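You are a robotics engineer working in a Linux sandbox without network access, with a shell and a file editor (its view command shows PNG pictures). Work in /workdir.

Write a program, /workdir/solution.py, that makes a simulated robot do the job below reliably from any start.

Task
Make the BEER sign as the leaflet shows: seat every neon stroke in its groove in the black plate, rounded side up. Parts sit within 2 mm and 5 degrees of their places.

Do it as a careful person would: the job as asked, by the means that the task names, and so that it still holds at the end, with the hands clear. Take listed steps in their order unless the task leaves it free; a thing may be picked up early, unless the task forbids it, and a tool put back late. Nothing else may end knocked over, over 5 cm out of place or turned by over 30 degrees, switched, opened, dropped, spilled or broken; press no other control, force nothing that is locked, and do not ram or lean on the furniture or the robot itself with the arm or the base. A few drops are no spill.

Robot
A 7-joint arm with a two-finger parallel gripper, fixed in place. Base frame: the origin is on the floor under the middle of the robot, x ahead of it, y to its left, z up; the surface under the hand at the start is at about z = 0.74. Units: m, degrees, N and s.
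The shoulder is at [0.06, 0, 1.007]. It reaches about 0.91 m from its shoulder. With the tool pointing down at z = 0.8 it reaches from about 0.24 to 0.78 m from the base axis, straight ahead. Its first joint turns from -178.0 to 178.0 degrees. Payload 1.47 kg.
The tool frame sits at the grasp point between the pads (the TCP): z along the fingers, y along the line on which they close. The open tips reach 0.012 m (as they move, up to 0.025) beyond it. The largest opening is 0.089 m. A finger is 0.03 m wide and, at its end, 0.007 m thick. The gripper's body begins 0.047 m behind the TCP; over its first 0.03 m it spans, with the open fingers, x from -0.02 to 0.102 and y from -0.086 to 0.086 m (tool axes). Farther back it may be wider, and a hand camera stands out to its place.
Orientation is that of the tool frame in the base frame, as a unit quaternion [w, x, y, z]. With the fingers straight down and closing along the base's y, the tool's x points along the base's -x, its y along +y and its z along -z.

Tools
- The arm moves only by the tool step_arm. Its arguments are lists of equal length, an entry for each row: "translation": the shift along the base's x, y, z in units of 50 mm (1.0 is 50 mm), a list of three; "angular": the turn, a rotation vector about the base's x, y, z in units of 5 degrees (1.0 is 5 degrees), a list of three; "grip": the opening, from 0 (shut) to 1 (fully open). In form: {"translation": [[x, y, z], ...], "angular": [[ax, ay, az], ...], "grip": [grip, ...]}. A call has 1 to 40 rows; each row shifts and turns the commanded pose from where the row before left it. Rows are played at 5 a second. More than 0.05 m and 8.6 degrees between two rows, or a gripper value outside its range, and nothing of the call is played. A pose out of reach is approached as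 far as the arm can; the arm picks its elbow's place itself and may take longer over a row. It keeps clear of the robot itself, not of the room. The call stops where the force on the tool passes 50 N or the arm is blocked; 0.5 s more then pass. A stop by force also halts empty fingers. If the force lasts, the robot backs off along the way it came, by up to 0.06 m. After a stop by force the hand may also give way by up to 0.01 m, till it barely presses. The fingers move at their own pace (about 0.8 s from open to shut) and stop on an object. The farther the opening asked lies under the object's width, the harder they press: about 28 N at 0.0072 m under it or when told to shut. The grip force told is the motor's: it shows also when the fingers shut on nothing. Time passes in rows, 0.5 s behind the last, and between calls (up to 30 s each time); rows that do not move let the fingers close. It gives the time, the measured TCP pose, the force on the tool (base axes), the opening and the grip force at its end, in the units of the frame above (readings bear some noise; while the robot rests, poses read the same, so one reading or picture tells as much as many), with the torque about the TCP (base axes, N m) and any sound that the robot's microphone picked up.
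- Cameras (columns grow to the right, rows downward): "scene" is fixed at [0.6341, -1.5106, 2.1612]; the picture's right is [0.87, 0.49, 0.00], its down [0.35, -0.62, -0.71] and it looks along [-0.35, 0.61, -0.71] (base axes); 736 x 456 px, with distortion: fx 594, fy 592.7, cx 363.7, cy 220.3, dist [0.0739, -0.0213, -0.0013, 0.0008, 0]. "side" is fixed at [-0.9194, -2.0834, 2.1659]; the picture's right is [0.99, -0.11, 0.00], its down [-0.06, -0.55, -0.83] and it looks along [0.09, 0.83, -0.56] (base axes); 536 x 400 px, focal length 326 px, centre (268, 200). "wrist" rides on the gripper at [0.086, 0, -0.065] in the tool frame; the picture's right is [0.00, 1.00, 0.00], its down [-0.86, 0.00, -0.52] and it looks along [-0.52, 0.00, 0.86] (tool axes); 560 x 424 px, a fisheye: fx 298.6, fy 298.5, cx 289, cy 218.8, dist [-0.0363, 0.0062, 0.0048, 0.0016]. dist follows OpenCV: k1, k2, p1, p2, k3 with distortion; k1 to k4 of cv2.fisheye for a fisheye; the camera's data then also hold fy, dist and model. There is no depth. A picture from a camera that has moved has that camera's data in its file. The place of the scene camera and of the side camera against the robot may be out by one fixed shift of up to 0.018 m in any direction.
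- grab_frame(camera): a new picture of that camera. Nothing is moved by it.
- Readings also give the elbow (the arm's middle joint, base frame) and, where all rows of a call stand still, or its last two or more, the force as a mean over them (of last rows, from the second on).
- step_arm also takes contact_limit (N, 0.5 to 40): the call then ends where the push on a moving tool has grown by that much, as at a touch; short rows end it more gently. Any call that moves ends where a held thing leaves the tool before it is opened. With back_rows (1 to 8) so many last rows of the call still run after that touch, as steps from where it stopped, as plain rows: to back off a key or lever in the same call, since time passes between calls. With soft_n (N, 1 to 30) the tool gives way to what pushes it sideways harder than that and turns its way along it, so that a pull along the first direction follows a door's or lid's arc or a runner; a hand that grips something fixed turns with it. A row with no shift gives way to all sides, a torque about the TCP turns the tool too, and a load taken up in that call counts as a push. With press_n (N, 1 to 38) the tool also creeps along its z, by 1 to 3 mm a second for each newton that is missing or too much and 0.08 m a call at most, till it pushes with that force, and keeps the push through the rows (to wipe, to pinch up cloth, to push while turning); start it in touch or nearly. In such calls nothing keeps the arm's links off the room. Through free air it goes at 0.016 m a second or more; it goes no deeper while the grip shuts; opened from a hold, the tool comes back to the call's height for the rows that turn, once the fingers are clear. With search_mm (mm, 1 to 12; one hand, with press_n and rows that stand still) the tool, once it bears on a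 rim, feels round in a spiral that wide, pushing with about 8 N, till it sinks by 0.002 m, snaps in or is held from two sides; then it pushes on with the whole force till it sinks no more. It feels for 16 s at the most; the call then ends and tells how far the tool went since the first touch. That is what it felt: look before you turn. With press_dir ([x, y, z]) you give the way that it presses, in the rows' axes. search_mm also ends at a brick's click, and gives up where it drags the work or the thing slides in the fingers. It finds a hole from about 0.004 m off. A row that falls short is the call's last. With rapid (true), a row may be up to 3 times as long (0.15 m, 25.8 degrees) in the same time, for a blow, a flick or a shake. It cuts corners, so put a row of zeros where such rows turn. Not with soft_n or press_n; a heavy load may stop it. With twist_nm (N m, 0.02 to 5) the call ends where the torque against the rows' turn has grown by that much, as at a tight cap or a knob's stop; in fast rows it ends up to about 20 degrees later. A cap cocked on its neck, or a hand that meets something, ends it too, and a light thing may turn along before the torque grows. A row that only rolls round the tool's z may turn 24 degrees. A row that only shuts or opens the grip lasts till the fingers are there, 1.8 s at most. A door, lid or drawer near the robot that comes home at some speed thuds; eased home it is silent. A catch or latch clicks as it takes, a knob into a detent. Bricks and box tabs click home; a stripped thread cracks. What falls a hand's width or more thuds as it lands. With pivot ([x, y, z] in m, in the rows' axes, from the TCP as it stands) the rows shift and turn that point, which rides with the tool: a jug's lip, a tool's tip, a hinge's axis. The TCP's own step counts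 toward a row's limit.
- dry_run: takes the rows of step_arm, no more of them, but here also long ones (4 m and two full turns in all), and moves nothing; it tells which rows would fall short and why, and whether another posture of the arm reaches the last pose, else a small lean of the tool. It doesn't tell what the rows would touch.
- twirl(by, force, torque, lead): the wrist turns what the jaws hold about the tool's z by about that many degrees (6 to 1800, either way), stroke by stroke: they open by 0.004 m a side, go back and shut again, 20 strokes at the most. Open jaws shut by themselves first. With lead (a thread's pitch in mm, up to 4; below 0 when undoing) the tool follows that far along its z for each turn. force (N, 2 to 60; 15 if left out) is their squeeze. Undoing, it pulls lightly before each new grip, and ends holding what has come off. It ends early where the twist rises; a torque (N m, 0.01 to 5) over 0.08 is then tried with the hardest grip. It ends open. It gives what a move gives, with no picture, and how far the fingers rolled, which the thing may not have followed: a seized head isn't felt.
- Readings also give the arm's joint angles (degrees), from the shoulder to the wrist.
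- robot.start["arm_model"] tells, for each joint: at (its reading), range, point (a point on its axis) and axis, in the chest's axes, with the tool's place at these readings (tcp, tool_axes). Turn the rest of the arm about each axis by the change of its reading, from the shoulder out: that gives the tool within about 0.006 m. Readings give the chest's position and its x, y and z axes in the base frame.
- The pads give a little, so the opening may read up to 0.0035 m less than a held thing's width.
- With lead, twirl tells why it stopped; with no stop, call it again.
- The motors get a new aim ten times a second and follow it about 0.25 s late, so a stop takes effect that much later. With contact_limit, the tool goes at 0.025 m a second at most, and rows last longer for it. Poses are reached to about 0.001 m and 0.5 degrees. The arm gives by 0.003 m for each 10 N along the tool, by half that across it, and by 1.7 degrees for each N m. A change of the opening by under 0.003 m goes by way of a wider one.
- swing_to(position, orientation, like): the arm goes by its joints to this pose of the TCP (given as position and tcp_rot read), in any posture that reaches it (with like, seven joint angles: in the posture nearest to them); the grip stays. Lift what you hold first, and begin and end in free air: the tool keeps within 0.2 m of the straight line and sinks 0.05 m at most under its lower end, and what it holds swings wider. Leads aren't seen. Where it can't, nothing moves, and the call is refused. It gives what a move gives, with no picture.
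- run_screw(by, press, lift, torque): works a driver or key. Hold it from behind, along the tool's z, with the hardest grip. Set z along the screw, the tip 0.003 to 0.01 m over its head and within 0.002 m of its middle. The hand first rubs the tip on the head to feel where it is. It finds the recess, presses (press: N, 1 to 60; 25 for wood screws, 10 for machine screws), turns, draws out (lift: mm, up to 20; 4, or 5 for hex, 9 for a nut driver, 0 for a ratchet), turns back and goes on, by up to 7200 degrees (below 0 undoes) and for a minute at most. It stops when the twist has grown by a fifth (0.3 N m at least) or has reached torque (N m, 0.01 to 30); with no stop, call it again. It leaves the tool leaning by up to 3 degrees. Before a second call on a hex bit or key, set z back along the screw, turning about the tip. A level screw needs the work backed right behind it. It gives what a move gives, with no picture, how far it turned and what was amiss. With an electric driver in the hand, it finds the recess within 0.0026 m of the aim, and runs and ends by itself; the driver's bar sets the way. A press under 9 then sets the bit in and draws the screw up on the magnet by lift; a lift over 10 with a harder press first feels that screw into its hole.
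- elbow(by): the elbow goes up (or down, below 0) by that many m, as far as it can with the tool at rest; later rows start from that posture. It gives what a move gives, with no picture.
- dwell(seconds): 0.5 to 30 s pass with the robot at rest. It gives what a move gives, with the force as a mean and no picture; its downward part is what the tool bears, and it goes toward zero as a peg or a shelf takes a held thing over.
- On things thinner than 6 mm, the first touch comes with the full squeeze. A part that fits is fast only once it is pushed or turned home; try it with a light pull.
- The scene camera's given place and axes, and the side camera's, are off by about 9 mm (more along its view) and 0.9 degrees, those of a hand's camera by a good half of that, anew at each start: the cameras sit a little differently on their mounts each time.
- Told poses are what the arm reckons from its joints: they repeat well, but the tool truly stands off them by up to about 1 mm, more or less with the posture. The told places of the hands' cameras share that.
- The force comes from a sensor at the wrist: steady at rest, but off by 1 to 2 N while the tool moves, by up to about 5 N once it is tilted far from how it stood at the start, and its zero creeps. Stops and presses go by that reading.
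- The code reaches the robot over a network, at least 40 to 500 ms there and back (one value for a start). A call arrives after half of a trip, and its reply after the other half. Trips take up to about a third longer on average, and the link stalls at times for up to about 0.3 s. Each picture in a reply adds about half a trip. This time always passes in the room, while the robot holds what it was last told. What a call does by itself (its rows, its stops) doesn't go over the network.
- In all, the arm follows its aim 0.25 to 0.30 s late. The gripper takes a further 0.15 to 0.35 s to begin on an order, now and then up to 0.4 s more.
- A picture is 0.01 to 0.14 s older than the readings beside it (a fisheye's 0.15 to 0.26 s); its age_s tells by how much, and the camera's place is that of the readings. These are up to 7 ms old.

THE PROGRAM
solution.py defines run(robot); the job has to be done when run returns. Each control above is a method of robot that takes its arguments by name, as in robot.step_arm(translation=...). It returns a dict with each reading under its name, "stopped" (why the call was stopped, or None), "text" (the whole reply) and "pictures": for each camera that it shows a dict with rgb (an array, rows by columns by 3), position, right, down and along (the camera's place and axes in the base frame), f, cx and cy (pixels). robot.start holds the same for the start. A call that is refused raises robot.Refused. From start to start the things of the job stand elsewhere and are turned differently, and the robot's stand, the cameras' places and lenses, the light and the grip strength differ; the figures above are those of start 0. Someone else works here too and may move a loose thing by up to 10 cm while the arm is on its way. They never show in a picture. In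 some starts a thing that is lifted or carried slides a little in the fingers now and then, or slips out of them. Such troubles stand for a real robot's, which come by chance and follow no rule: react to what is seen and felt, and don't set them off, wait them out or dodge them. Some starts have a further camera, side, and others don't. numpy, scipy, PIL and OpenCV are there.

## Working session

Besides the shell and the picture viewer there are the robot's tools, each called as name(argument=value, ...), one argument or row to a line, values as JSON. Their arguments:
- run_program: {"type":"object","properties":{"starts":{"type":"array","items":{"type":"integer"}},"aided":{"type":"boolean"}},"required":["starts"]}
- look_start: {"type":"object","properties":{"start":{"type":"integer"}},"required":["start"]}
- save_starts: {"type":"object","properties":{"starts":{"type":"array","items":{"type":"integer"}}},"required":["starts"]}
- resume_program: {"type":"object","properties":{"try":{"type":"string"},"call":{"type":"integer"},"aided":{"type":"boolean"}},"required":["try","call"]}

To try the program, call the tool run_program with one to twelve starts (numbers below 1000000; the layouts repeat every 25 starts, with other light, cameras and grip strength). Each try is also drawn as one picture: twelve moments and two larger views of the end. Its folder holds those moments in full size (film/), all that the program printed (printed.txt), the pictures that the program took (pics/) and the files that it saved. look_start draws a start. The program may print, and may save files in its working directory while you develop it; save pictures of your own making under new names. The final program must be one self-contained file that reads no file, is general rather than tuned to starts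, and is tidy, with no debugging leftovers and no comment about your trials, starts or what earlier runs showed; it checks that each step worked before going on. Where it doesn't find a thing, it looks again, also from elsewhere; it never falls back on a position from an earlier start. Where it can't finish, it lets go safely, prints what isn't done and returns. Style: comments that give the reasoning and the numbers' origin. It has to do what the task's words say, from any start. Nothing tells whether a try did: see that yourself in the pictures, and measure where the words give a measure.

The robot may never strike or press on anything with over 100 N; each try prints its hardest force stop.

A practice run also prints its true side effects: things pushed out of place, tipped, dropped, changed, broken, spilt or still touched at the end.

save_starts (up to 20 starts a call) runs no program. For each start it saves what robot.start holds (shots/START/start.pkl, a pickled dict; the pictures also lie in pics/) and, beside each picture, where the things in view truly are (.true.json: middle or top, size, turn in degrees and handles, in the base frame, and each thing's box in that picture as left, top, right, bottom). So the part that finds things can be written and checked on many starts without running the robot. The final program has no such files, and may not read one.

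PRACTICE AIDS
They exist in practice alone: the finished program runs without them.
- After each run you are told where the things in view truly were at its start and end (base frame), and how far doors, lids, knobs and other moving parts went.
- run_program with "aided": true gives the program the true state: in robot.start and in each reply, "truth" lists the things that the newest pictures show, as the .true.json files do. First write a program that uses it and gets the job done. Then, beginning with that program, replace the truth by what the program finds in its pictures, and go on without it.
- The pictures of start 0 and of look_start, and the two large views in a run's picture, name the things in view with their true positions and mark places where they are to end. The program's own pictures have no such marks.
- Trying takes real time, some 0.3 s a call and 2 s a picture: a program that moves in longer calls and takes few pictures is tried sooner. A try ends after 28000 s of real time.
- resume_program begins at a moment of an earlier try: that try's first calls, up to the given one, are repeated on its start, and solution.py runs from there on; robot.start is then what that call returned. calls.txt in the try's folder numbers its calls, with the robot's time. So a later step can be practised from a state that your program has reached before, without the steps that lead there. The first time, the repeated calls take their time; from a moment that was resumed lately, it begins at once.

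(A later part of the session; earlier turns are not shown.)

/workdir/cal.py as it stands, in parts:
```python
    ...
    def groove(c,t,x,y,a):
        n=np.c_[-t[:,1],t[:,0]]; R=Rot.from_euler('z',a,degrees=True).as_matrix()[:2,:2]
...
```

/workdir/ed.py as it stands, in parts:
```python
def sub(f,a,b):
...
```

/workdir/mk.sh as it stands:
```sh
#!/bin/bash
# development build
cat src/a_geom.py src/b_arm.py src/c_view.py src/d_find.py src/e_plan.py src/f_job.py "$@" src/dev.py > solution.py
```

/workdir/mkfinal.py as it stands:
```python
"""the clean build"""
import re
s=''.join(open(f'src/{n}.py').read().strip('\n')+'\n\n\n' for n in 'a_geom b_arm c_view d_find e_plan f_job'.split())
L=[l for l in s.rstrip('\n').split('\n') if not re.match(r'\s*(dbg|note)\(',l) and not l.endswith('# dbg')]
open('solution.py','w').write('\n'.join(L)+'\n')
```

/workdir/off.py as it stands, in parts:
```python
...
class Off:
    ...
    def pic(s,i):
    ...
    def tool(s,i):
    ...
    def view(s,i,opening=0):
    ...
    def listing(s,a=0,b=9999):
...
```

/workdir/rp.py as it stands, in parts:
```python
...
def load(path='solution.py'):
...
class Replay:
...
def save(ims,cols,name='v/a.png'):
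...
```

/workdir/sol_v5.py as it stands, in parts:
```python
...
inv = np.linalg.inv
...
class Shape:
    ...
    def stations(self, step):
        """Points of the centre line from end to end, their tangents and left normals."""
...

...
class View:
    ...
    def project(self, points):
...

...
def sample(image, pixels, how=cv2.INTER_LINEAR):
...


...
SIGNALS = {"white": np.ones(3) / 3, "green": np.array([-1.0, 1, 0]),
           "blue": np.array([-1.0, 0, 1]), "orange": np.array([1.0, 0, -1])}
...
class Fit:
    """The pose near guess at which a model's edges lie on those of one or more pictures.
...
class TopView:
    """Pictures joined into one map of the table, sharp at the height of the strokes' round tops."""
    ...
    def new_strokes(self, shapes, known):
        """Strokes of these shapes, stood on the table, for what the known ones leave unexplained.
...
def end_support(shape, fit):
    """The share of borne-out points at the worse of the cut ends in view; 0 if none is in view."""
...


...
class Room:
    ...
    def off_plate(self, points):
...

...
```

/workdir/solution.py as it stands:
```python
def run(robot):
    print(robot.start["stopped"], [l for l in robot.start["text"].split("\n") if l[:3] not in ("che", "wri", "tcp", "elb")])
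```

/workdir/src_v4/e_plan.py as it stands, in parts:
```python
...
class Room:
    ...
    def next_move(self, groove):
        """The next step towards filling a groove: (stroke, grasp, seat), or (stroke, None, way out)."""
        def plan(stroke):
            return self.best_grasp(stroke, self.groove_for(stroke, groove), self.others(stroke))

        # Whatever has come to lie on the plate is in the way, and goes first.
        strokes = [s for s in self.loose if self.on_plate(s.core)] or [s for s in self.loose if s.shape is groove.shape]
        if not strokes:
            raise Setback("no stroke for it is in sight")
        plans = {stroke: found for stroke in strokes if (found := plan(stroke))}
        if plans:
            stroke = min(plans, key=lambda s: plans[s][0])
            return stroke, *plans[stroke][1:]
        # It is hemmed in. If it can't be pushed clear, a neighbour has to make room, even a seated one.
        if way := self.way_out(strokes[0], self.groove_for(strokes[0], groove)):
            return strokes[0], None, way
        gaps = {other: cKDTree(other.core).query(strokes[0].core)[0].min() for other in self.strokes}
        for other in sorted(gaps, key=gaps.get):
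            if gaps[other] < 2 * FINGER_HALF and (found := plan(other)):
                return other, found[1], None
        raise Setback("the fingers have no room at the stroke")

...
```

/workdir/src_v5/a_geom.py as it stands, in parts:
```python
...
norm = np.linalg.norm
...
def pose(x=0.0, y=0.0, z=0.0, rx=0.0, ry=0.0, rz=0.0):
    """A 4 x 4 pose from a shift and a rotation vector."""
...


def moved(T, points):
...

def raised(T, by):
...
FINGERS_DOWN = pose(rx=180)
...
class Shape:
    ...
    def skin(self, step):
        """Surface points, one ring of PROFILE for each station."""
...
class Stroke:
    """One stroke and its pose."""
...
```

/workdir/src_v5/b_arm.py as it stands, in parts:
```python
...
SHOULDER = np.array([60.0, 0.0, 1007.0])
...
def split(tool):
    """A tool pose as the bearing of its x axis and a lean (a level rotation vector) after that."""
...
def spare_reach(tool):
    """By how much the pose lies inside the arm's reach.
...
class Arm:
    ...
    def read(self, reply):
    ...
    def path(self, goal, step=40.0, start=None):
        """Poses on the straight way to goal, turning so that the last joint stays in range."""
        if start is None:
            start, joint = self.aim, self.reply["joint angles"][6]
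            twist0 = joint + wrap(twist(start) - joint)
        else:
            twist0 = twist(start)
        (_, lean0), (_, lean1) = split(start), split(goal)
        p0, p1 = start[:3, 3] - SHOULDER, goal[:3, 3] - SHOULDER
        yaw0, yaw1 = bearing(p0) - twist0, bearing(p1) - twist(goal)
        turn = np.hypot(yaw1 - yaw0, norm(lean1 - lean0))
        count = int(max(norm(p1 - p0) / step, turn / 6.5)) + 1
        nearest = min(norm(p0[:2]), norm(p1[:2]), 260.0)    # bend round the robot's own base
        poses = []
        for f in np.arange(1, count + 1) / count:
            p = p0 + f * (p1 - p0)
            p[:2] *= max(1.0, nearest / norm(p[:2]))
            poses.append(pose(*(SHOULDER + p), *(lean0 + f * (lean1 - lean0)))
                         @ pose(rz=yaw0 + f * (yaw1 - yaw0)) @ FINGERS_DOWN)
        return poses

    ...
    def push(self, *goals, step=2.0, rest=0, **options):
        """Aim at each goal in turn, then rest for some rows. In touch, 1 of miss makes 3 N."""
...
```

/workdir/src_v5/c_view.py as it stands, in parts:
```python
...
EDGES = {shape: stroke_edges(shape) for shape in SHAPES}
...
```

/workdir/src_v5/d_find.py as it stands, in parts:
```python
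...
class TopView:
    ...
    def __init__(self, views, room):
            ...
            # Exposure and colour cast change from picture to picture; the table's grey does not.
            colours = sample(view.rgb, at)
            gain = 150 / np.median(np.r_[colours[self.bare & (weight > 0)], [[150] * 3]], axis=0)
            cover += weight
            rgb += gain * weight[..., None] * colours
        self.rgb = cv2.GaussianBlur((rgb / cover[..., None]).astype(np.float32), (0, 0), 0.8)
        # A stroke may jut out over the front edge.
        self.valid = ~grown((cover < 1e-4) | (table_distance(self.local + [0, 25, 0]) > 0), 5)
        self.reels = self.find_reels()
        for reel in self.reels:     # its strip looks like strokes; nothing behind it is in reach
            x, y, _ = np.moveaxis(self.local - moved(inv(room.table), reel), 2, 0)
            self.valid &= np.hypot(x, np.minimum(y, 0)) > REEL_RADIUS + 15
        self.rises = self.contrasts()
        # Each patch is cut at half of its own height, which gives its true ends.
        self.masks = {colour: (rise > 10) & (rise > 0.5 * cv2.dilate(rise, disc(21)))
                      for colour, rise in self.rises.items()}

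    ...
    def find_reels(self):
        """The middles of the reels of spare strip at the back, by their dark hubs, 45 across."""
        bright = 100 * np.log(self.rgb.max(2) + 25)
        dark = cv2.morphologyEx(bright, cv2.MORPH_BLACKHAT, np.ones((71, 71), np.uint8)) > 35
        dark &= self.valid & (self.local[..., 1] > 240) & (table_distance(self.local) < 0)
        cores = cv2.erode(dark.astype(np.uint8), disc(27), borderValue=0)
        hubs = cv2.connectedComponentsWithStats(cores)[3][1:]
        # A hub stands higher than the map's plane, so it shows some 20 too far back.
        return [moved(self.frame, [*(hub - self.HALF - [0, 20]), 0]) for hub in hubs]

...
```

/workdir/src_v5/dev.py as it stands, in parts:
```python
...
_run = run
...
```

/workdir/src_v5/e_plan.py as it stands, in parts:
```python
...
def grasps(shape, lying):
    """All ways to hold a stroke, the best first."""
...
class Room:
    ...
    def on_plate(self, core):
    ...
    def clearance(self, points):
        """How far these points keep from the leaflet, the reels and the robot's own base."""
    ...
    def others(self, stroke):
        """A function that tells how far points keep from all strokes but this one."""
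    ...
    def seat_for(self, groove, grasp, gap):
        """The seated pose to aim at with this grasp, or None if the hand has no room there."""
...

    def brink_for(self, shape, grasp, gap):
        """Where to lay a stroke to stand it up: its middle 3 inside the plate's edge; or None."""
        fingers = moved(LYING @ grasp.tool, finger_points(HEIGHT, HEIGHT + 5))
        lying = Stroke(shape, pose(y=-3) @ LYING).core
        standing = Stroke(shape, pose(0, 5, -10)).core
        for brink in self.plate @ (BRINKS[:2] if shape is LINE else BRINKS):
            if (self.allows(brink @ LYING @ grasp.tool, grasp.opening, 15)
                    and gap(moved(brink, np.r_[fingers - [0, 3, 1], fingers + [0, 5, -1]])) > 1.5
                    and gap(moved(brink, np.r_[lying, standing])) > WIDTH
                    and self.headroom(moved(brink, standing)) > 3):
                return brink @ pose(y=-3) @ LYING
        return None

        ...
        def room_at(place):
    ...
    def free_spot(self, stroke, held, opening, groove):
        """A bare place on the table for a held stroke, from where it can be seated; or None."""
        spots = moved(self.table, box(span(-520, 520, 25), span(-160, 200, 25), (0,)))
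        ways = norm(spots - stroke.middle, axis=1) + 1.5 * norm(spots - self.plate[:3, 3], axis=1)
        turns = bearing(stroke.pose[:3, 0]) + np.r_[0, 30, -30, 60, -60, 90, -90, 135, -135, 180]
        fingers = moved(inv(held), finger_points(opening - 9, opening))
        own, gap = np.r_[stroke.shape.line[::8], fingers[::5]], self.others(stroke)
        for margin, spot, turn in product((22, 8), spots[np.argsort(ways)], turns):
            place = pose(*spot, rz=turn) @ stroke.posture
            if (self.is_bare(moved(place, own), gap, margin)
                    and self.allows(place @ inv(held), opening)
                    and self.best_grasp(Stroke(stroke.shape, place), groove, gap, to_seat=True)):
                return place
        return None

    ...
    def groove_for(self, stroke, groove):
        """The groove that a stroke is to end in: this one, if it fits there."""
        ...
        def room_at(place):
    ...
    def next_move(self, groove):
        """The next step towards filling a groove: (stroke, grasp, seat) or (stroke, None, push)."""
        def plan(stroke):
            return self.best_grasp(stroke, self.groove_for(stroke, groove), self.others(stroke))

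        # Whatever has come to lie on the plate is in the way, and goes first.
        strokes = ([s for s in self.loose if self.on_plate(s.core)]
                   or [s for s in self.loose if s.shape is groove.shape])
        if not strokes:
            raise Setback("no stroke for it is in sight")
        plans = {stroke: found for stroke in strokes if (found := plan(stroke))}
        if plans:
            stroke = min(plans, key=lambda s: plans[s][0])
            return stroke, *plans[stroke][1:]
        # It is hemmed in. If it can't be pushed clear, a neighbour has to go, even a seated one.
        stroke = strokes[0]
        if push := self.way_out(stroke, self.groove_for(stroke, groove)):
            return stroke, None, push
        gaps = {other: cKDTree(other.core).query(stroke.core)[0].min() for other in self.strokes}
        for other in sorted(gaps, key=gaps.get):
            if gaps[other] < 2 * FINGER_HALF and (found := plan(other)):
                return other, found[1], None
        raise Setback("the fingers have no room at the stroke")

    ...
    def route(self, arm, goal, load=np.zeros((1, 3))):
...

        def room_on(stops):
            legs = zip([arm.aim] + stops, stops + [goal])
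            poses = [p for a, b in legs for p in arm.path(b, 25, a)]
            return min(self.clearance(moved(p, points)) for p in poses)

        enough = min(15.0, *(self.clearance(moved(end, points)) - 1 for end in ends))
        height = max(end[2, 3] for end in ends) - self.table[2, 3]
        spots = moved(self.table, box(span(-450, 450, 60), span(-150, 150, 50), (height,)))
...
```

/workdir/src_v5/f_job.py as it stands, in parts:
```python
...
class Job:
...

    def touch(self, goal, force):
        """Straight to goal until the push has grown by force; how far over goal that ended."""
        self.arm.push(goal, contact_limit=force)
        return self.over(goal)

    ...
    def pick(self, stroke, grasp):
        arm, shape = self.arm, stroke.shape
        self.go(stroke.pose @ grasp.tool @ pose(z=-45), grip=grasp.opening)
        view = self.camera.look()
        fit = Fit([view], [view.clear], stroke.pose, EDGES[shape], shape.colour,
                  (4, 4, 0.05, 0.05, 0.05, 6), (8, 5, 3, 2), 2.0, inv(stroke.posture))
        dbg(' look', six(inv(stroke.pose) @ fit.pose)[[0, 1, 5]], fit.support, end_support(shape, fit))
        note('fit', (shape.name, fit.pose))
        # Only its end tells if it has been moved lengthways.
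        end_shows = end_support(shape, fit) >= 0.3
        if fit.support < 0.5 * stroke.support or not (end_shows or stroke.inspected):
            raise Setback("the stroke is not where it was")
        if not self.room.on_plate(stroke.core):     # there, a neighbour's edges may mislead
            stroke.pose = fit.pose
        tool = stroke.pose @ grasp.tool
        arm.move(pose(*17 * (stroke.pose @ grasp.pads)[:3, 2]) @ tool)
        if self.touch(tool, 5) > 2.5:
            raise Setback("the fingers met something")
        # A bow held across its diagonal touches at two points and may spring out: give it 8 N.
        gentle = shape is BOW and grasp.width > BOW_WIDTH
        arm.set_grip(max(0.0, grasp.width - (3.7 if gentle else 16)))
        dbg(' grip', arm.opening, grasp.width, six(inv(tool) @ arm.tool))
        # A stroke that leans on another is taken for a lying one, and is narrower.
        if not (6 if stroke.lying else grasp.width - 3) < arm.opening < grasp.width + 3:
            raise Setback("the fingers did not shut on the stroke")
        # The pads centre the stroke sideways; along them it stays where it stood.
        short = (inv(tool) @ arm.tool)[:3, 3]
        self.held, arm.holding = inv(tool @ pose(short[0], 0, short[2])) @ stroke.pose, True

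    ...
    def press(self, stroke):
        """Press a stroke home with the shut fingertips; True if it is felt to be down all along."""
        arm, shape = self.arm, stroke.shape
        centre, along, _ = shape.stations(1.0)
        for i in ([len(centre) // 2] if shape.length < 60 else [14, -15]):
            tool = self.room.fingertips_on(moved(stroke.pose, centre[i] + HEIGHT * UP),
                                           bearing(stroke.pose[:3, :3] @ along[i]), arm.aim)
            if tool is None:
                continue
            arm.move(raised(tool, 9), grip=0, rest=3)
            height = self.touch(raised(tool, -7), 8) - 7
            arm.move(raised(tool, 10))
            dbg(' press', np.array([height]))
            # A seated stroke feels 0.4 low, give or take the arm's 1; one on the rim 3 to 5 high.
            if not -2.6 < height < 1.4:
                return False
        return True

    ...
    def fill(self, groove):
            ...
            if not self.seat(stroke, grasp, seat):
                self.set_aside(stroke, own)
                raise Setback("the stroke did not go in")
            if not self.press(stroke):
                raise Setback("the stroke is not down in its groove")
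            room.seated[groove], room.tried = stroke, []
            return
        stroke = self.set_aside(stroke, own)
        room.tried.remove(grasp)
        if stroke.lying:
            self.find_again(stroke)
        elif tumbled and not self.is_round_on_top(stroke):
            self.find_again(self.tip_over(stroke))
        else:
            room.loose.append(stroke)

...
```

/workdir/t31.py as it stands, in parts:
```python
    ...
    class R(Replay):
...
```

```bash
cd /workdir && cat ed.py && cat > e1.py <<'E'
from ed import *
sub('src/b_arm.py','''            poses.append(pose(*(SHOULDER + p), *(lean0 + f * (lean1 - lean0)))
                         @ pose(rz=yaw0 + f * (yaw1 - yaw0)) @ FINGERS_DOWN)
''','''            yaw = yaw0 + f * (yaw1 - yaw0)
            # To keep a held stroke level, the hand's lean has to turn along with it.
            lean = sum(share * moved(pose(rz=self.holding * (yaw - at)), end)
                       for share, at, end in ((1 - f, yaw0, lean0), (f, yaw1, lean1)))
            poses.append(pose(*(SHOULDER + p), *lean) @ pose(rz=yaw) @ FINGERS_DOWN)
''')
sub('src/d_find.py','''        self.reels = self.find_reels()
''','''        reels = self.find_reels()   # one at the map's very edge may not show, so old ones are kept
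        self.reels = reels + [old for old in room.reels if all(norm(old - r) > 120 for r in reels)]
''')
sub('src/d_find.py','''        dark &= self.valid & (self.local''','''        dark &= self.rgb.max(2) < 95    # a hub has under half the table's 150, a shadow 110 or more
        dark &= self.valid & (self.local''')
sub('src/e_plan.py','''        def room_on(stops):
            legs = zip([arm.aim] + stops, stops + [goal])
            poses = [p for a, b in legs for p in arm.path(b, 25, a)]
            return min(self.clearance(moved(p, points)) for p in poses)

        enough = min(15.0, *(self.clearance(moved(end, points)) - 1 for end in ends))
''','''        def room_at(tool):
            return min(self.clearance(moved(tool, points)), spare_reach(tool) + 12)

        def room_on(stops):
            legs = zip([arm.aim] + stops, stops + [goal])
            return min(room_at(tool) for a, b in legs for tool in arm.path(b, 25, a))

        enough = min(15.0, *(room_at(end) - 1 for end in ends))
''')
sub('src/e_plan.py','''    def brink_for(self''','''    def is_open(self, groove, gap):
        """Whether the hand has room to seat a stroke in this groove in any way."""
        return any(self.seat_for(groove, grasp, gap) is not None
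                   for grasp in grasps(groove.shape, False) if grasp.seats)

    def brink_for(self''')
sub('src/e_plan.py','''        for margin, spot, turn in product((22, 8)''','''        to_seat = stroke.lying or self.is_open(groove, gap)
        for margin, spot, turn in product((22, 8)''')
sub('src/e_plan.py','''groove, gap, to_seat=True)):''','''groove, gap, to_seat)):''')
sub('src/e_plan.py','''        strokes = ([s for s in self.loose if self.on_plate(s.core)]
                   or [s for s in self.loose if s.shape is groove.shape])
''','''        strokes = [s for s in self.loose if self.on_plate(s.core)]
        if not strokes and not self.is_open(groove, self.others(None)):
            # Its stroke has come out again, and a later one has to make room for the fingers.
            for other in self.seated.values():
                if self.is_open(groove, self.others(other)) and (found := plan(other)):
                    return other, found[1], None
        strokes = strokes or [s for s in self.loose if s.shape is groove.shape]
''')
sub('src/f_job.py','''        room.tried.remove(grasp)
''','''        room.tried = []         # in its new place, every grasp is worth trying again
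''')
sub('src/f_job.py','''    def touch(self, goal, force):''','''    def touch(self, goal, force, step=2.0):''')
sub('src/f_job.py','''        self.arm.push(goal, contact_limit=force)''','''        self.arm.push(goal, step=step, contact_limit=force)''')
sub('src/f_job.py','''            height = self.touch(raised(tool, -7), 8) - 7
''','''            height = self.touch(raised(tool, -7), 8, step=1.2) - 7     # slowly: hard meets hard
''')
E
PYTHONPATH=. python3 e1.py && ./mk.sh && cat t31.py && cat > t47.py <<'E'
from rp import *
import glob,io,contextlib
rows=[]
for r in sorted(glob.glob('runs/03[12]_*')):
    S=load(f'{r}/solution.py'); R=Replay(r[5:]); S._R=R; F=S.Fit
    def G(*a,**k):
        x=F(*a,**k)
        if len(a)>6 and a[6]==(8,5,3,2):
            sh=[s for s in S.SHAPES if S.EDGES[s] is a[3]][0]
            rows.append((r[5:],len(R.log)-1,sh.name,a[2],a[8]))
        return x
    S.Fit=G
    with contextlib.redirect_stdout(io.StringIO()):
        try: S._run(R)
        except End: pass
    print(r,len(R.log),len(R.all),len(rows),flush=True)
    pickle.dump(rows,open('picks.pkl','wb'))
E
(timeout 900 python3 t47.py > t47.out 2>&1 &)
```

```text
def sub(f,a,b):
    f='src/'+f; s=open(f).read(); assert s.count(a)==1,(f,a,s.count(a)); open(f,'w').write(s.replace(a,b))
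def between(f,a,b,new):
    """replace from the start of a up to (not including) b; b None = to the end"""
    f='src/'+f; s=open(f).read(); assert s.count(a)==1,(f,a,s.count(a)); i=s.index(a); j=len(s) if b is None else s.index(b,i)
    open(f,'w').write(s[:i]+new+s[j:])
Traceback (most recent call last):
  File "/workdir/e1.py", line 2, in <module>
    sub('src/b_arm.py','''            poses.append(pose(*(SHOULDER + p), *(lean0 + f * (lean1 - lean0)))
    ~~~^^^^^^^^^^^^^^^^^^^^^^^^^^^^^^^^^^^^^^^^^^^^^^^^^^^^^^^^^^^^^^^^^^^^^^^^^^^^^^^^^^^^^^^^^^^^^^^^^
                             @ pose(rz=yaw0 + f * (yaw1 - yaw0)) @ FINGERS_DOWN)
                             ^^^^^^^^^^^^^^^^^^^^^^^^^^^^^^^^^^^^^^^^^^^^^^^^^^^
    ...<4 lines>...
                poses.append(pose(*(SHOULDER + p), *lean) @ pose(rz=yaw) @ FINGERS_DOWN)
                ^^^^^^^^^^^^^^^^^^^^^^^^^^^^^^^^^^^^^^^^^^^^^^^^^^^^^^^^^^^^^^^^^^^^^^^^
    ''')
    ^^^^
  File "/workdir/ed.py", line 2, in sub
    f='src/'+f; s=open(f).read(); assert s.count(a)==1,(f,a,s.count(a)); open(f,'w').write(s.replace(a,b))
                  ~~~~^^^
FileNotFoundError: [Errno 2] No such file or directory: 'src/src/b_arm.py'
```

```bash
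cd /workdir && cat > t42.py <<'E'
from off import *
S=load('sol_v5.py')
for r in ('034_start212','034_start204','034_start209','034_start206','035_start24'):
    O=Off(S,r); out=[]
    for k,i in enumerate(O.ids[:-1]):
        z=lambda j:(S.inv(O.room.table)@O.tool(j))[2,3]
        if i>46 and z(i)<200 and z(O.ids[k+1])>200 and k<len(O.ids)-3:
            print(r,end=' '); O.listing(O.ids[k-2],i)
E
python3 t42.py | grep '^03'
```

```text
034_start212 104 173.3 [13 -1 62] 90 0 | 108 177.9 [ 5  0 43] 90 0 | 124 203.0 [-228  192   73] -164 7 | 
034_start212 487 810.8 [-50 -77  44] 180 0 | 504 841.2 [456  11  77] 96 1 | 510 854.2 [ -9 127  66] -177 0 | 
034_start204 159 263.2 [-120    5   65] 0 22 | 163 267.9 [-116   13   46] 0 22 | 179 293.9 [-322  162   72] 104 16 | 
034_start204 270 454.5 [109  24  60] 180 0 | 274 459.0 [114  17  41] 180 0 | 293 488.8 [511  64  70] 50 24 | 
034_start209 378 683.0 [43  1 61] 180 0 | 382 688.0 [43 -8 43] 180 0 | 396 715.2 [250 309  71] -14 0 | 
034_start209 426 775.9 [226 215  45] 76 45 | 428 782.4 [321 292  83] 166 20 | 430 791.6 [257 307  72] -16 8 | 
034_start206 51 88.7 [-134    0   62] 90 0 | 55 92.7 [-143    1   43] 90 0 | 72 116.7 [-504  -47   77] 80 0 | 
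034_start206 355 569.3 [-29   0  61] 180 0 | 359 573.6 [-30  -9  43] 180 1 | 371 594.2 [ 324 -166   77] 4 0 | 
034_start206 490 786.4 [38  0 61] 0 0 | 494 790.5 [38  9 43] 0 1 | 507 808.5 [257 205  73] 18 25 | 
034_start206 637 1023.4 [ -8 127  66] -177 0 | 641 1027.9 [ -7 136  44] -177 1 | 657 1056.1 [445  39  73] 39 8 | 
035_start24 250 403.8 [119 -26  62] 124 0 | 254 407.9 [111 -30  44] 124 0 | 269 428.7 [ 296 -157   75] 44 0 | 
```

```bash
cd /workdir && sed -i "s#'src/#'#" e1.py && PYTHONPATH=. python3 e1.py && ./mk.sh && cat > t47.py <<'E'
from rp import *
import glob,io,contextlib
rows=[]
for r in sorted(glob.glob('runs/032_*')):
    S=load(f'{r}/solution.py'); R=Replay(r[5:]); S._R=R; F=S.Fit
    def G(*a,**k):
        x=F(*a,**k)
        if len(a)>6 and a[6]==(8,5,3,2):
            sh=[s for s in S.SHAPES if S.EDGES[s] is a[3]][0]
            rows.append((r[5:],len(R.log)-1,sh.name,a[2],a[8]))
        return x
    S.Fit=G
    with contextlib.redirect_stdout(io.StringIO()):
        try: S._run(R)
        except End: pass
    print(r,len(R.log),len(R.all),len(rows),flush=True)
    pickle.dump(rows,open('picks.pkl','wb'))
E
(timeout 600 python3 t47.py > t47.out 2>&1 &)
cat > t42.py <<'E'
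from off import *
S=load('sol_v5.py'); ims=[]
for r,ids in (('034_start212',(124,510)),('034_start204',(179,293)),('034_start209',(396,430)),('034_start206',(72,507)),('035_start24',(269,))):
    O=Off(S,r)
    for i in ids:
        im=O.pic(i)['rgb'][40:360,70:500].copy(); cv2.putText(im,f'{r[9:]} {i}',(5,15),0,.5,(255,0,0),2); ims.append(im)
save(ims,3)
E
python3 t42.py >/dev/null
```

```text
(no output)
```

View /workdir/v/a.png

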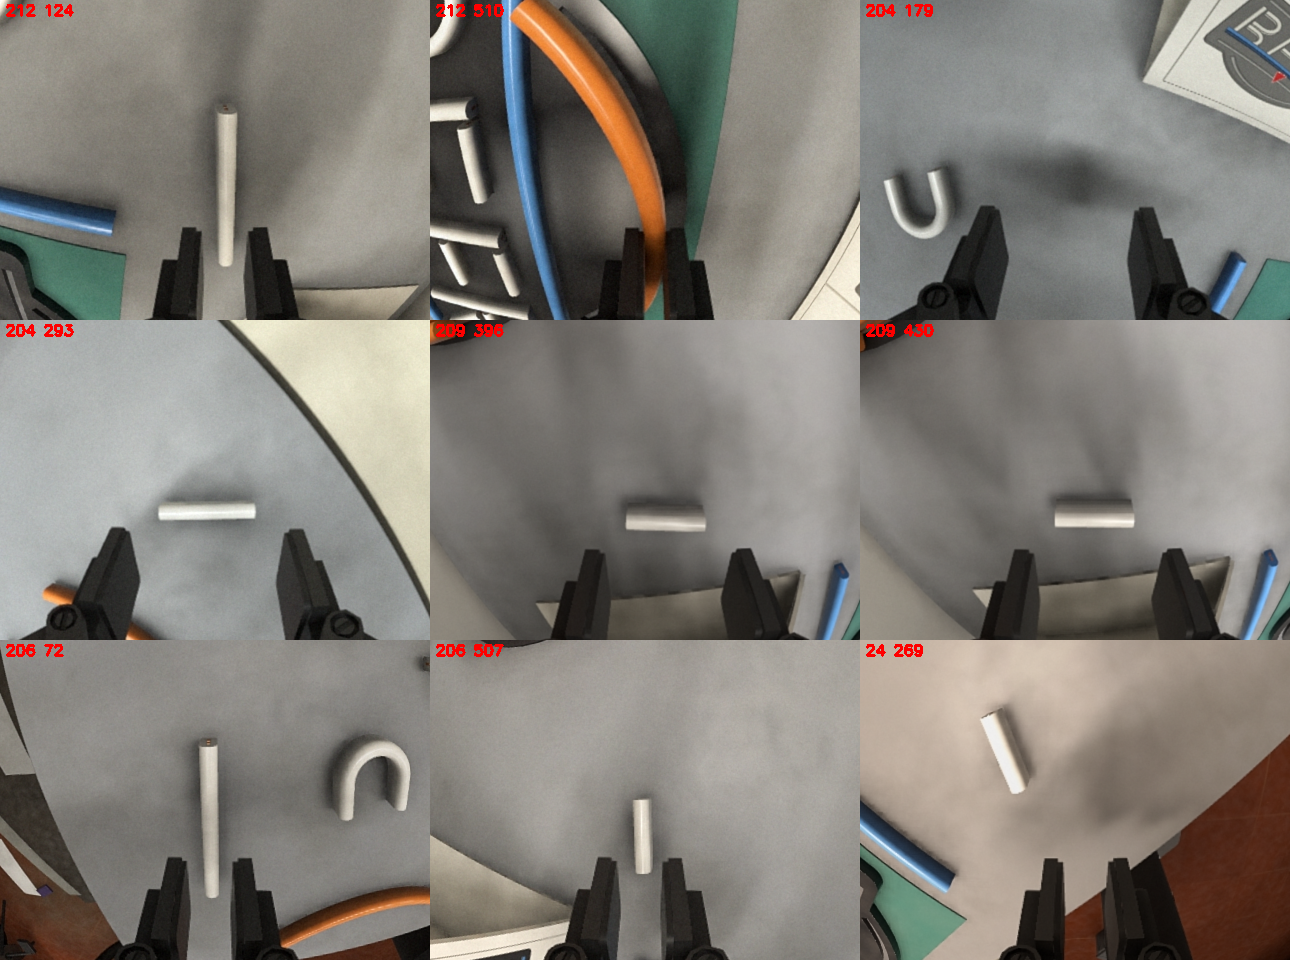

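```bash
cd /workdir && sleep 45; cat t47.out; cat > t48.py <<'E'
from off import *
import io,contextlib
S=load('sol_v5.py'); cases=[]
with contextlib.redirect_stdout(io.StringIO()):
  for r in sorted(glob.glob('runs/03[45]_*')):
    O=Off(S,r[5:]); top=S.TopView([O.view(i) for i in O.ids[7:18]],O.room)
    sts=[s for m,s in top.new_strokes(list(S.SHAPES),[]) if m>0.7]; seen={}
    for k,i in enumerate(O.ids[18:-2],18):
        T=O.tool(i); z=(S.inv(O.room.table)@T)[2,3]; p=S.moved(T,[0,0,65])
        if 65<z<82 and O.room.off_plate(p)>10 and (O.ids[k+1]-i)>2:
            st=min(sts,key=lambda s:S.norm(s.core-p,axis=1).min())
            if S.norm(st.core-p,axis=1).min()<22 and not seen.get(st):
                cases.append((r[9:],i,O.view(i,55 if st.shape is S.BOW or abs(T[:3,1]@st.pose[:3,0])>.8 else 17),st)); seen[st]=O.ids[k+1]-i>4
def crest(v,st,place):
    c,al,left=st.shape.stations(2.0); c,left=c[1:-1],left[1:-1]
    pts=S.moved(place,np.stack([c+12*S.UP+y*left for y in (0,-20,20)])); at=v.project(pts)
    seen=S.sample(v.clear,at,cv2.INTER_NEAREST)>0; rgb=S.sample(v.rgb,at); sig=rgb@S.SIGNALS[st.shape.colour]
    if not seen[0].any() or not seen[1:].any(): return 0
    return np.percentile((sig[0][seen[0]]-np.median(sig[1:][seen[1:]]))/(rgb[seen].mean()+25),5)
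def go(v,st,P,re):
    f=S.Fit([v],[v.clear],P,S.EDGES[st.shape],st.shape.colour,(4,4,.05,.05,.05,6),re,2.0,S.inv(st.posture)); return f.support,S.end_support(st.shape,f),crest(v,st,f.pose),f.pose
print(len(cases)); pos=[];neg=[]; rng=np.random.default_rng(0)
for r,i,v,st in cases:
    a=go(v,st,st.pose,(8,5,3,2)); b=go(v,st,st.pose,(8,5,4,4)); pos.append(a[:3]+b[:3])
    if a[0]<.55 or a[1]<.35 or a[2]<.12: print(r,i,st.shape.name,np.array(pos[-1]),S.norm((a[3]-b[3])[:3,3]).round(1))
    for n in range(4):
        P=st.pose@S.pose(rng.choice([-1,1])*rng.uniform(8,30),rng.uniform(-3,3)*(1+3*(n%2)),rz=rng.uniform(-10,10)*(n%2)); c=go(v,st,P,(8,5,3,2)); d=go(v,st,P,(8,5,4,4))
        if S.norm((c[3]-a[3])[:3,3])>5 and S.norm((d[3]-a[3])[:3,3])>5: neg.append(c[:3]+d[:3]+(st.shape.colour=='white',))
pos,neg=np.array(pos),np.array(neg)
for n,X in (('pos',pos),('neg',neg),('negwhite',neg[neg[:,6]>0])):
    print(n,len(X),'old',((X[:,0]>=.5)&(X[:,1]>=.3)).sum(),'wide',((X[:,3]>=.5)&(X[:,4]>=.3)).sum(),'crest',[(X[:,2]>t).sum() for t in (.04,.06,.08,.1,.12)])
E
python3 t48.py
```

```text
runs/032_start103 527 527 18
runs/032_start105 545 545 38
366
start200 150 bow [0.95 0.89 0.11 0.87 0.89 0.11] 0.1
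start204 179 bow [ 0.13  0.   -0.01  0.11  0.   -0.03] 0.1
start204 293 leg [0.84 0.   0.42 0.88 0.   0.42] 0.4
start204 508 line [1.   1.   0.11 1.   1.   0.11] 0.0
start206 507 bar [0.87 0.   0.36 0.88 0.14 0.36] 0.3
start209 396 bar [0.68 0.11 0.66 0.61 0.   0.67] 0.3
start209 430 bar [0.05 0.11 0.68 0.82 0.   0.7 ] 1.0
start212 124 upright [0.9  0.22 0.44 0.89 0.22 0.44] 0.1
start16 219 bow [ 0.58  0.67 -0.43  0.54  0.52 -0.42] 0.1
start17 131 upright [0.17 0.69 0.36 0.83 0.23 0.35] 0.9
start17 169 upright [0.28 0.25 0.26 0.91 0.25 0.26] 0.5
start17 201 upright [0.11 0.5  0.23 0.89 0.25 0.24] 1.4
start17 233 upright [0.2  0.69 0.35 0.78 0.23 0.35] 1.1
start17 265 upright [0.6  0.25 0.3  0.87 0.25 0.3 ] 0.1
start18 202 bow [ 0.77  1.   -0.36  0.74  1.   -0.36] 0.1
start20 214 bow [ 0.88  1.   -0.25  0.75  1.   -0.25] 0.0
start24 45 upright [1.   1.   0.09 1.   1.   0.09] 0.0
start24 125 upright [ 1.  1. -0.  1.  1. -0.] 0.0
start24 244 leg [0.97 0.85 0.07 0.97 0.85 0.07] 0.0
start24 269 bar [ 0.   0.  -0.1  0.   0.  -0.1] 0.0
pos 366 old 354 wide 354 crest [np.int64(360), np.int64(360), np.int64(359), np.int64(358), np.int64(356)]
neg 1372 old 13 wide 21 crest [np.int64(344), np.int64(314), np.int64(284), np.int64(262), np.int64(244)]
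negwhite 1092 old 6 wide 9 crest [np.int64(202), np.int64(173), np.int64(144), np.int64(125), np.int64(107)]
```

```bash
cd /workdir && pkill -f t47.py; grep -n -B3 -A8 '(8, 5, 3, 2)' src/f_job.py; cat > e2.py <<'E'
from ed import *
sub('f_job.py','''        fit = Fit([view], [view.clear], stroke.pose, EDGES[shape], shape.colour,
                  (4, 4, 0.05, 0.05, 0.05, 6), (8, 5, 3, 2), 2.0, inv(stroke.posture))
''','''        # With a flank as dull as the table it looks thin, and its edges need the wider search.
        fit = max((Fit([view], [view.clear], stroke.pose, EDGES[shape], shape.colour,
                       (4, 4, 0.05, 0.05, 0.05, 6), reaches, 2.0, inv(stroke.posture))
                   for reaches in ((8, 5, 3, 2), (8, 5, 4, 4))), key=lambda fit: fit.support)
''')
E
PYTHONPATH=. python3 e2.py; python3 mkfinal.py; cp solution.py sol_new.py; cat > t49.py <<'E'
from off import *
import time
S=load('sol_new.py')
for r,sets in (('035_start19',([23,25,27,29,31,35,37,39,41,43,45],range(185,206,2))),):
    O=Off(S,r)
    for ids in sets:
        top=S.TopView([O.view(i) for i in ids],O.room); O.room.reels=top.reels
        print([S.moved(S.inv(O.room.table),r) for r in top.reels],[(round(m,2),S.moved(S.inv(O.room.table),s.middle)) for m,s in top.new_strokes([S.BOW],[]) if m>.3])
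O=Off(S,'035_start22')
a,b=O.tool(186),O.tool(192); a[2,3]=b[2,3]; arm=type('A',(),{'holding':True})()
for gr in [g for g in S.grasps(S.BOW,False) if g.seats and g.width<10]:
    print([S.moved(S.inv(O.room.table)@p@S.inv(gr.tool),S.BOW.skin(4).reshape(-1,3))[:,2].min().round() for p in S.Arm.path(arm,b,20,a)[::4]])
room=O.room
for g in S.GROOVES:
    room.seated={h:S.Stroke(h.shape,room.plate@h.seat) for h in S.GROOVES if h is not g}
    st=S.Stroke(g.shape,room.table@S.pose(260,0,rz=90)); room.loose=[st]; t=time.time()
    s,gr,seat=room.next_move(g); name=[h.name for h,x in room.seated.items() if x is s]
    spot=room.free_spot(s,S.inv(gr.tool),round(gr.opening),room.groove_for(s,g))
    spot2=room.free_spot(st,S.inv(S.grasps(st.shape,False)[0].tool),17,g)
    print(g.name,'->',name,gr.width,gr.seats,S.split(gr.tool)[1].round(),gr.tool[:3,3].round(),seat is not None,spot is not None,spot2 is not None,round(time.time()-t,1))
E
python3 t49.py
```

```text
207-        self.go(stroke.pose @ grasp.tool @ pose(z=-45), grip=grasp.opening)
208-        view = self.camera.look()
209-        fit = Fit([view], [view.clear], stroke.pose, EDGES[shape], shape.colour,
210:                  (4, 4, 0.05, 0.05, 0.05, 6), (8, 5, 3, 2), 2.0, inv(stroke.posture))
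211-        dbg(' look', six(inv(stroke.pose) @ fit.pose)[[0, 1, 5]], fit.support, end_support(shape, fit))
212-        note('fit', (shape.name, fit.pose))
213-        # Only its end tells if it has been moved lengthways.
214-        end_shows = end_support(shape, fit) >= 0.3
215-        if fit.support < 0.5 * stroke.support or not (end_shows or stroke.inspected):
216-            raise Setback("the stroke is not where it was")
217-        if not self.room.on_plate(stroke.core):     # there, a neighbour's edges may mislead
218-            stroke.pose = fit.pose
202 202
cal 0.8995978726164223 [459.09 -18.84 751.99]
leaflet 33.42394 [  2.87 220.04   0.  ]
[array([-445.39,  344.96,   12.  ]), array([437.19, 351.69,  12.  ])] [(1.03, array([-294.,  289.,    8.])), (0.99, array([-317.,  117.,    8.])), (1.04, array([285., 204.,   8.]))]
[array([434.97, 351.92,  12.  ]), array([-445.39,  344.96,   12.  ])] [(1.02, array([-295.,  289.,    8.])), (1.01, array([-280.,   76.,    8.])), (0.8, array([-105.,   24.,    8.]))]
205 205
cal 0.8905503895451118 [461.22 -18.48 751.32]
leaflet 38.159866 [ -9.53 251.74   0.  ]
[np.float64(32.0), np.float64(32.0), np.float64(32.0), np.float64(32.0), np.float64(32.0), np.float64(32.0), np.float64(32.0), np.float64(32.0), np.float64(32.0)]
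[np.float64(32.0), np.float64(32.0), np.float64(32.0), np.float64(32.0), np.float64(32.0), np.float64(32.0), np.float64(32.0), np.float64(32.0), np.float64(32.0)]
upright of the B -> ['upper bow of the B'] 8.0 True [ -0. -22.   0.] [-14.  18.  35.] False True True 0.2
upright of the first E -> ['top bar of the first E'] 8.0 True [ 0. -0.  0.] [ 3. -0. 31.] False True True 0.2
upright of the second E -> ['top bar of the second E'] 8.0 True [-0. -0.  0.] [-3.  0. 31.] False True True 0.2
upright of the R -> [] 8.0 True [-0. -0.  0.] [-27.   0.  31.] True True True 0.1
upper bow of the B -> [] 8.0 True [ -0. -22.   0.] [-14.  18.  35.] True True True 0.1
lower bow of the B -> [] 8.0 True [ -0. -22.   0.] [-14. -17.  35.] True True True 0.1
bow of the R -> [] 8.0 True [ -0. -22.   0.] [-14.  18.  35.] True True True 0.1
leg of the R -> [] 8.0 True [-0. -0.  0.] [ 0.  0. 31.] True True True 0.1
top bar of the first E -> [] 8.0 True [-0. -0.  0.] [-3.  0. 31.] True True True 0.1
middle bar of the first E -> [] 8.0 True [-0. -0.  0.] [-3.  0. 31.] True True True 0.1
bottom bar of the first E -> [] 8.0 True [-0. -0.  0.] [-3.  0. 31.] True True True 0.1
top bar of the second E -> [] 8.0 True [-0. -0.  0.] [-3.  0. 31.] True True True 0.1
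middle bar of the second E -> [] 8.0 True [-0. -0.  0.] [-3.  0. 31.] True True True 0.1
bottom bar of the second E -> [] 8.0 True [-0. -0.  0.] [-3.  0. 31.] True True True 0.1
upper blue line -> [] 8.0 True [-0. -0.  0.] [50.  0. 31.] True True True 0.1
lower blue line -> [] 8.0 True [-0. -0.  0.] [50.  0. 31.] True True True 0.1
upper orange arc -> [] 8.8 True [-0.  0.  0.] [ 8. -1. 31.] True True True 0.1
lower orange arc -> [] 8.8 True [-0.  0.  0.] [ 8. -1. 31.] True True True 0.1
```

```bash
cd /workdir && awk 'length>100' solution.py | head; grep -n 'dbg\|peek\|note(' solution.py | head; wc -l solution.py; cmp solution.py sol_new.py && echo same; cat ends.py; ls runs | tail -5
```

```text
1928 solution.py
same
import sys,glob,cv2,numpy as np
ims=[]
for r in sys.argv[1:]:
    f=sorted(glob.glob(f'runs/{r}/pics/*wrist.png'))[-1]
    im=cv2.imread(f)[40:330,60:460]
    im=cv2.resize(im,None,fx=1.25,fy=1.25,interpolation=cv2.INTER_CUBIC)
    cv2.putText(im,r,(5,20),0,0.6,(0,0,255),2); ims.append(im)
while len(ims)%3: ims.append(0*ims[0])
cv2.imwrite('v/a.png',np.vstack([np.hstack(ims[i:i+3]) for i in range(0,len(ims),3)]))
037_start20
038_start20
039_start20
040_start20
041_start20
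```

```bash
cd /workdir && sed -i 's/\[40:330,60:460\]/[0:330,60:460]/' ends.py && cp -r src src_v6 && cp solution.py sol_v6.py && python3 -c "import ast;ast.parse(open('solution.py').read());print('ok')"
```

```text
ok
```

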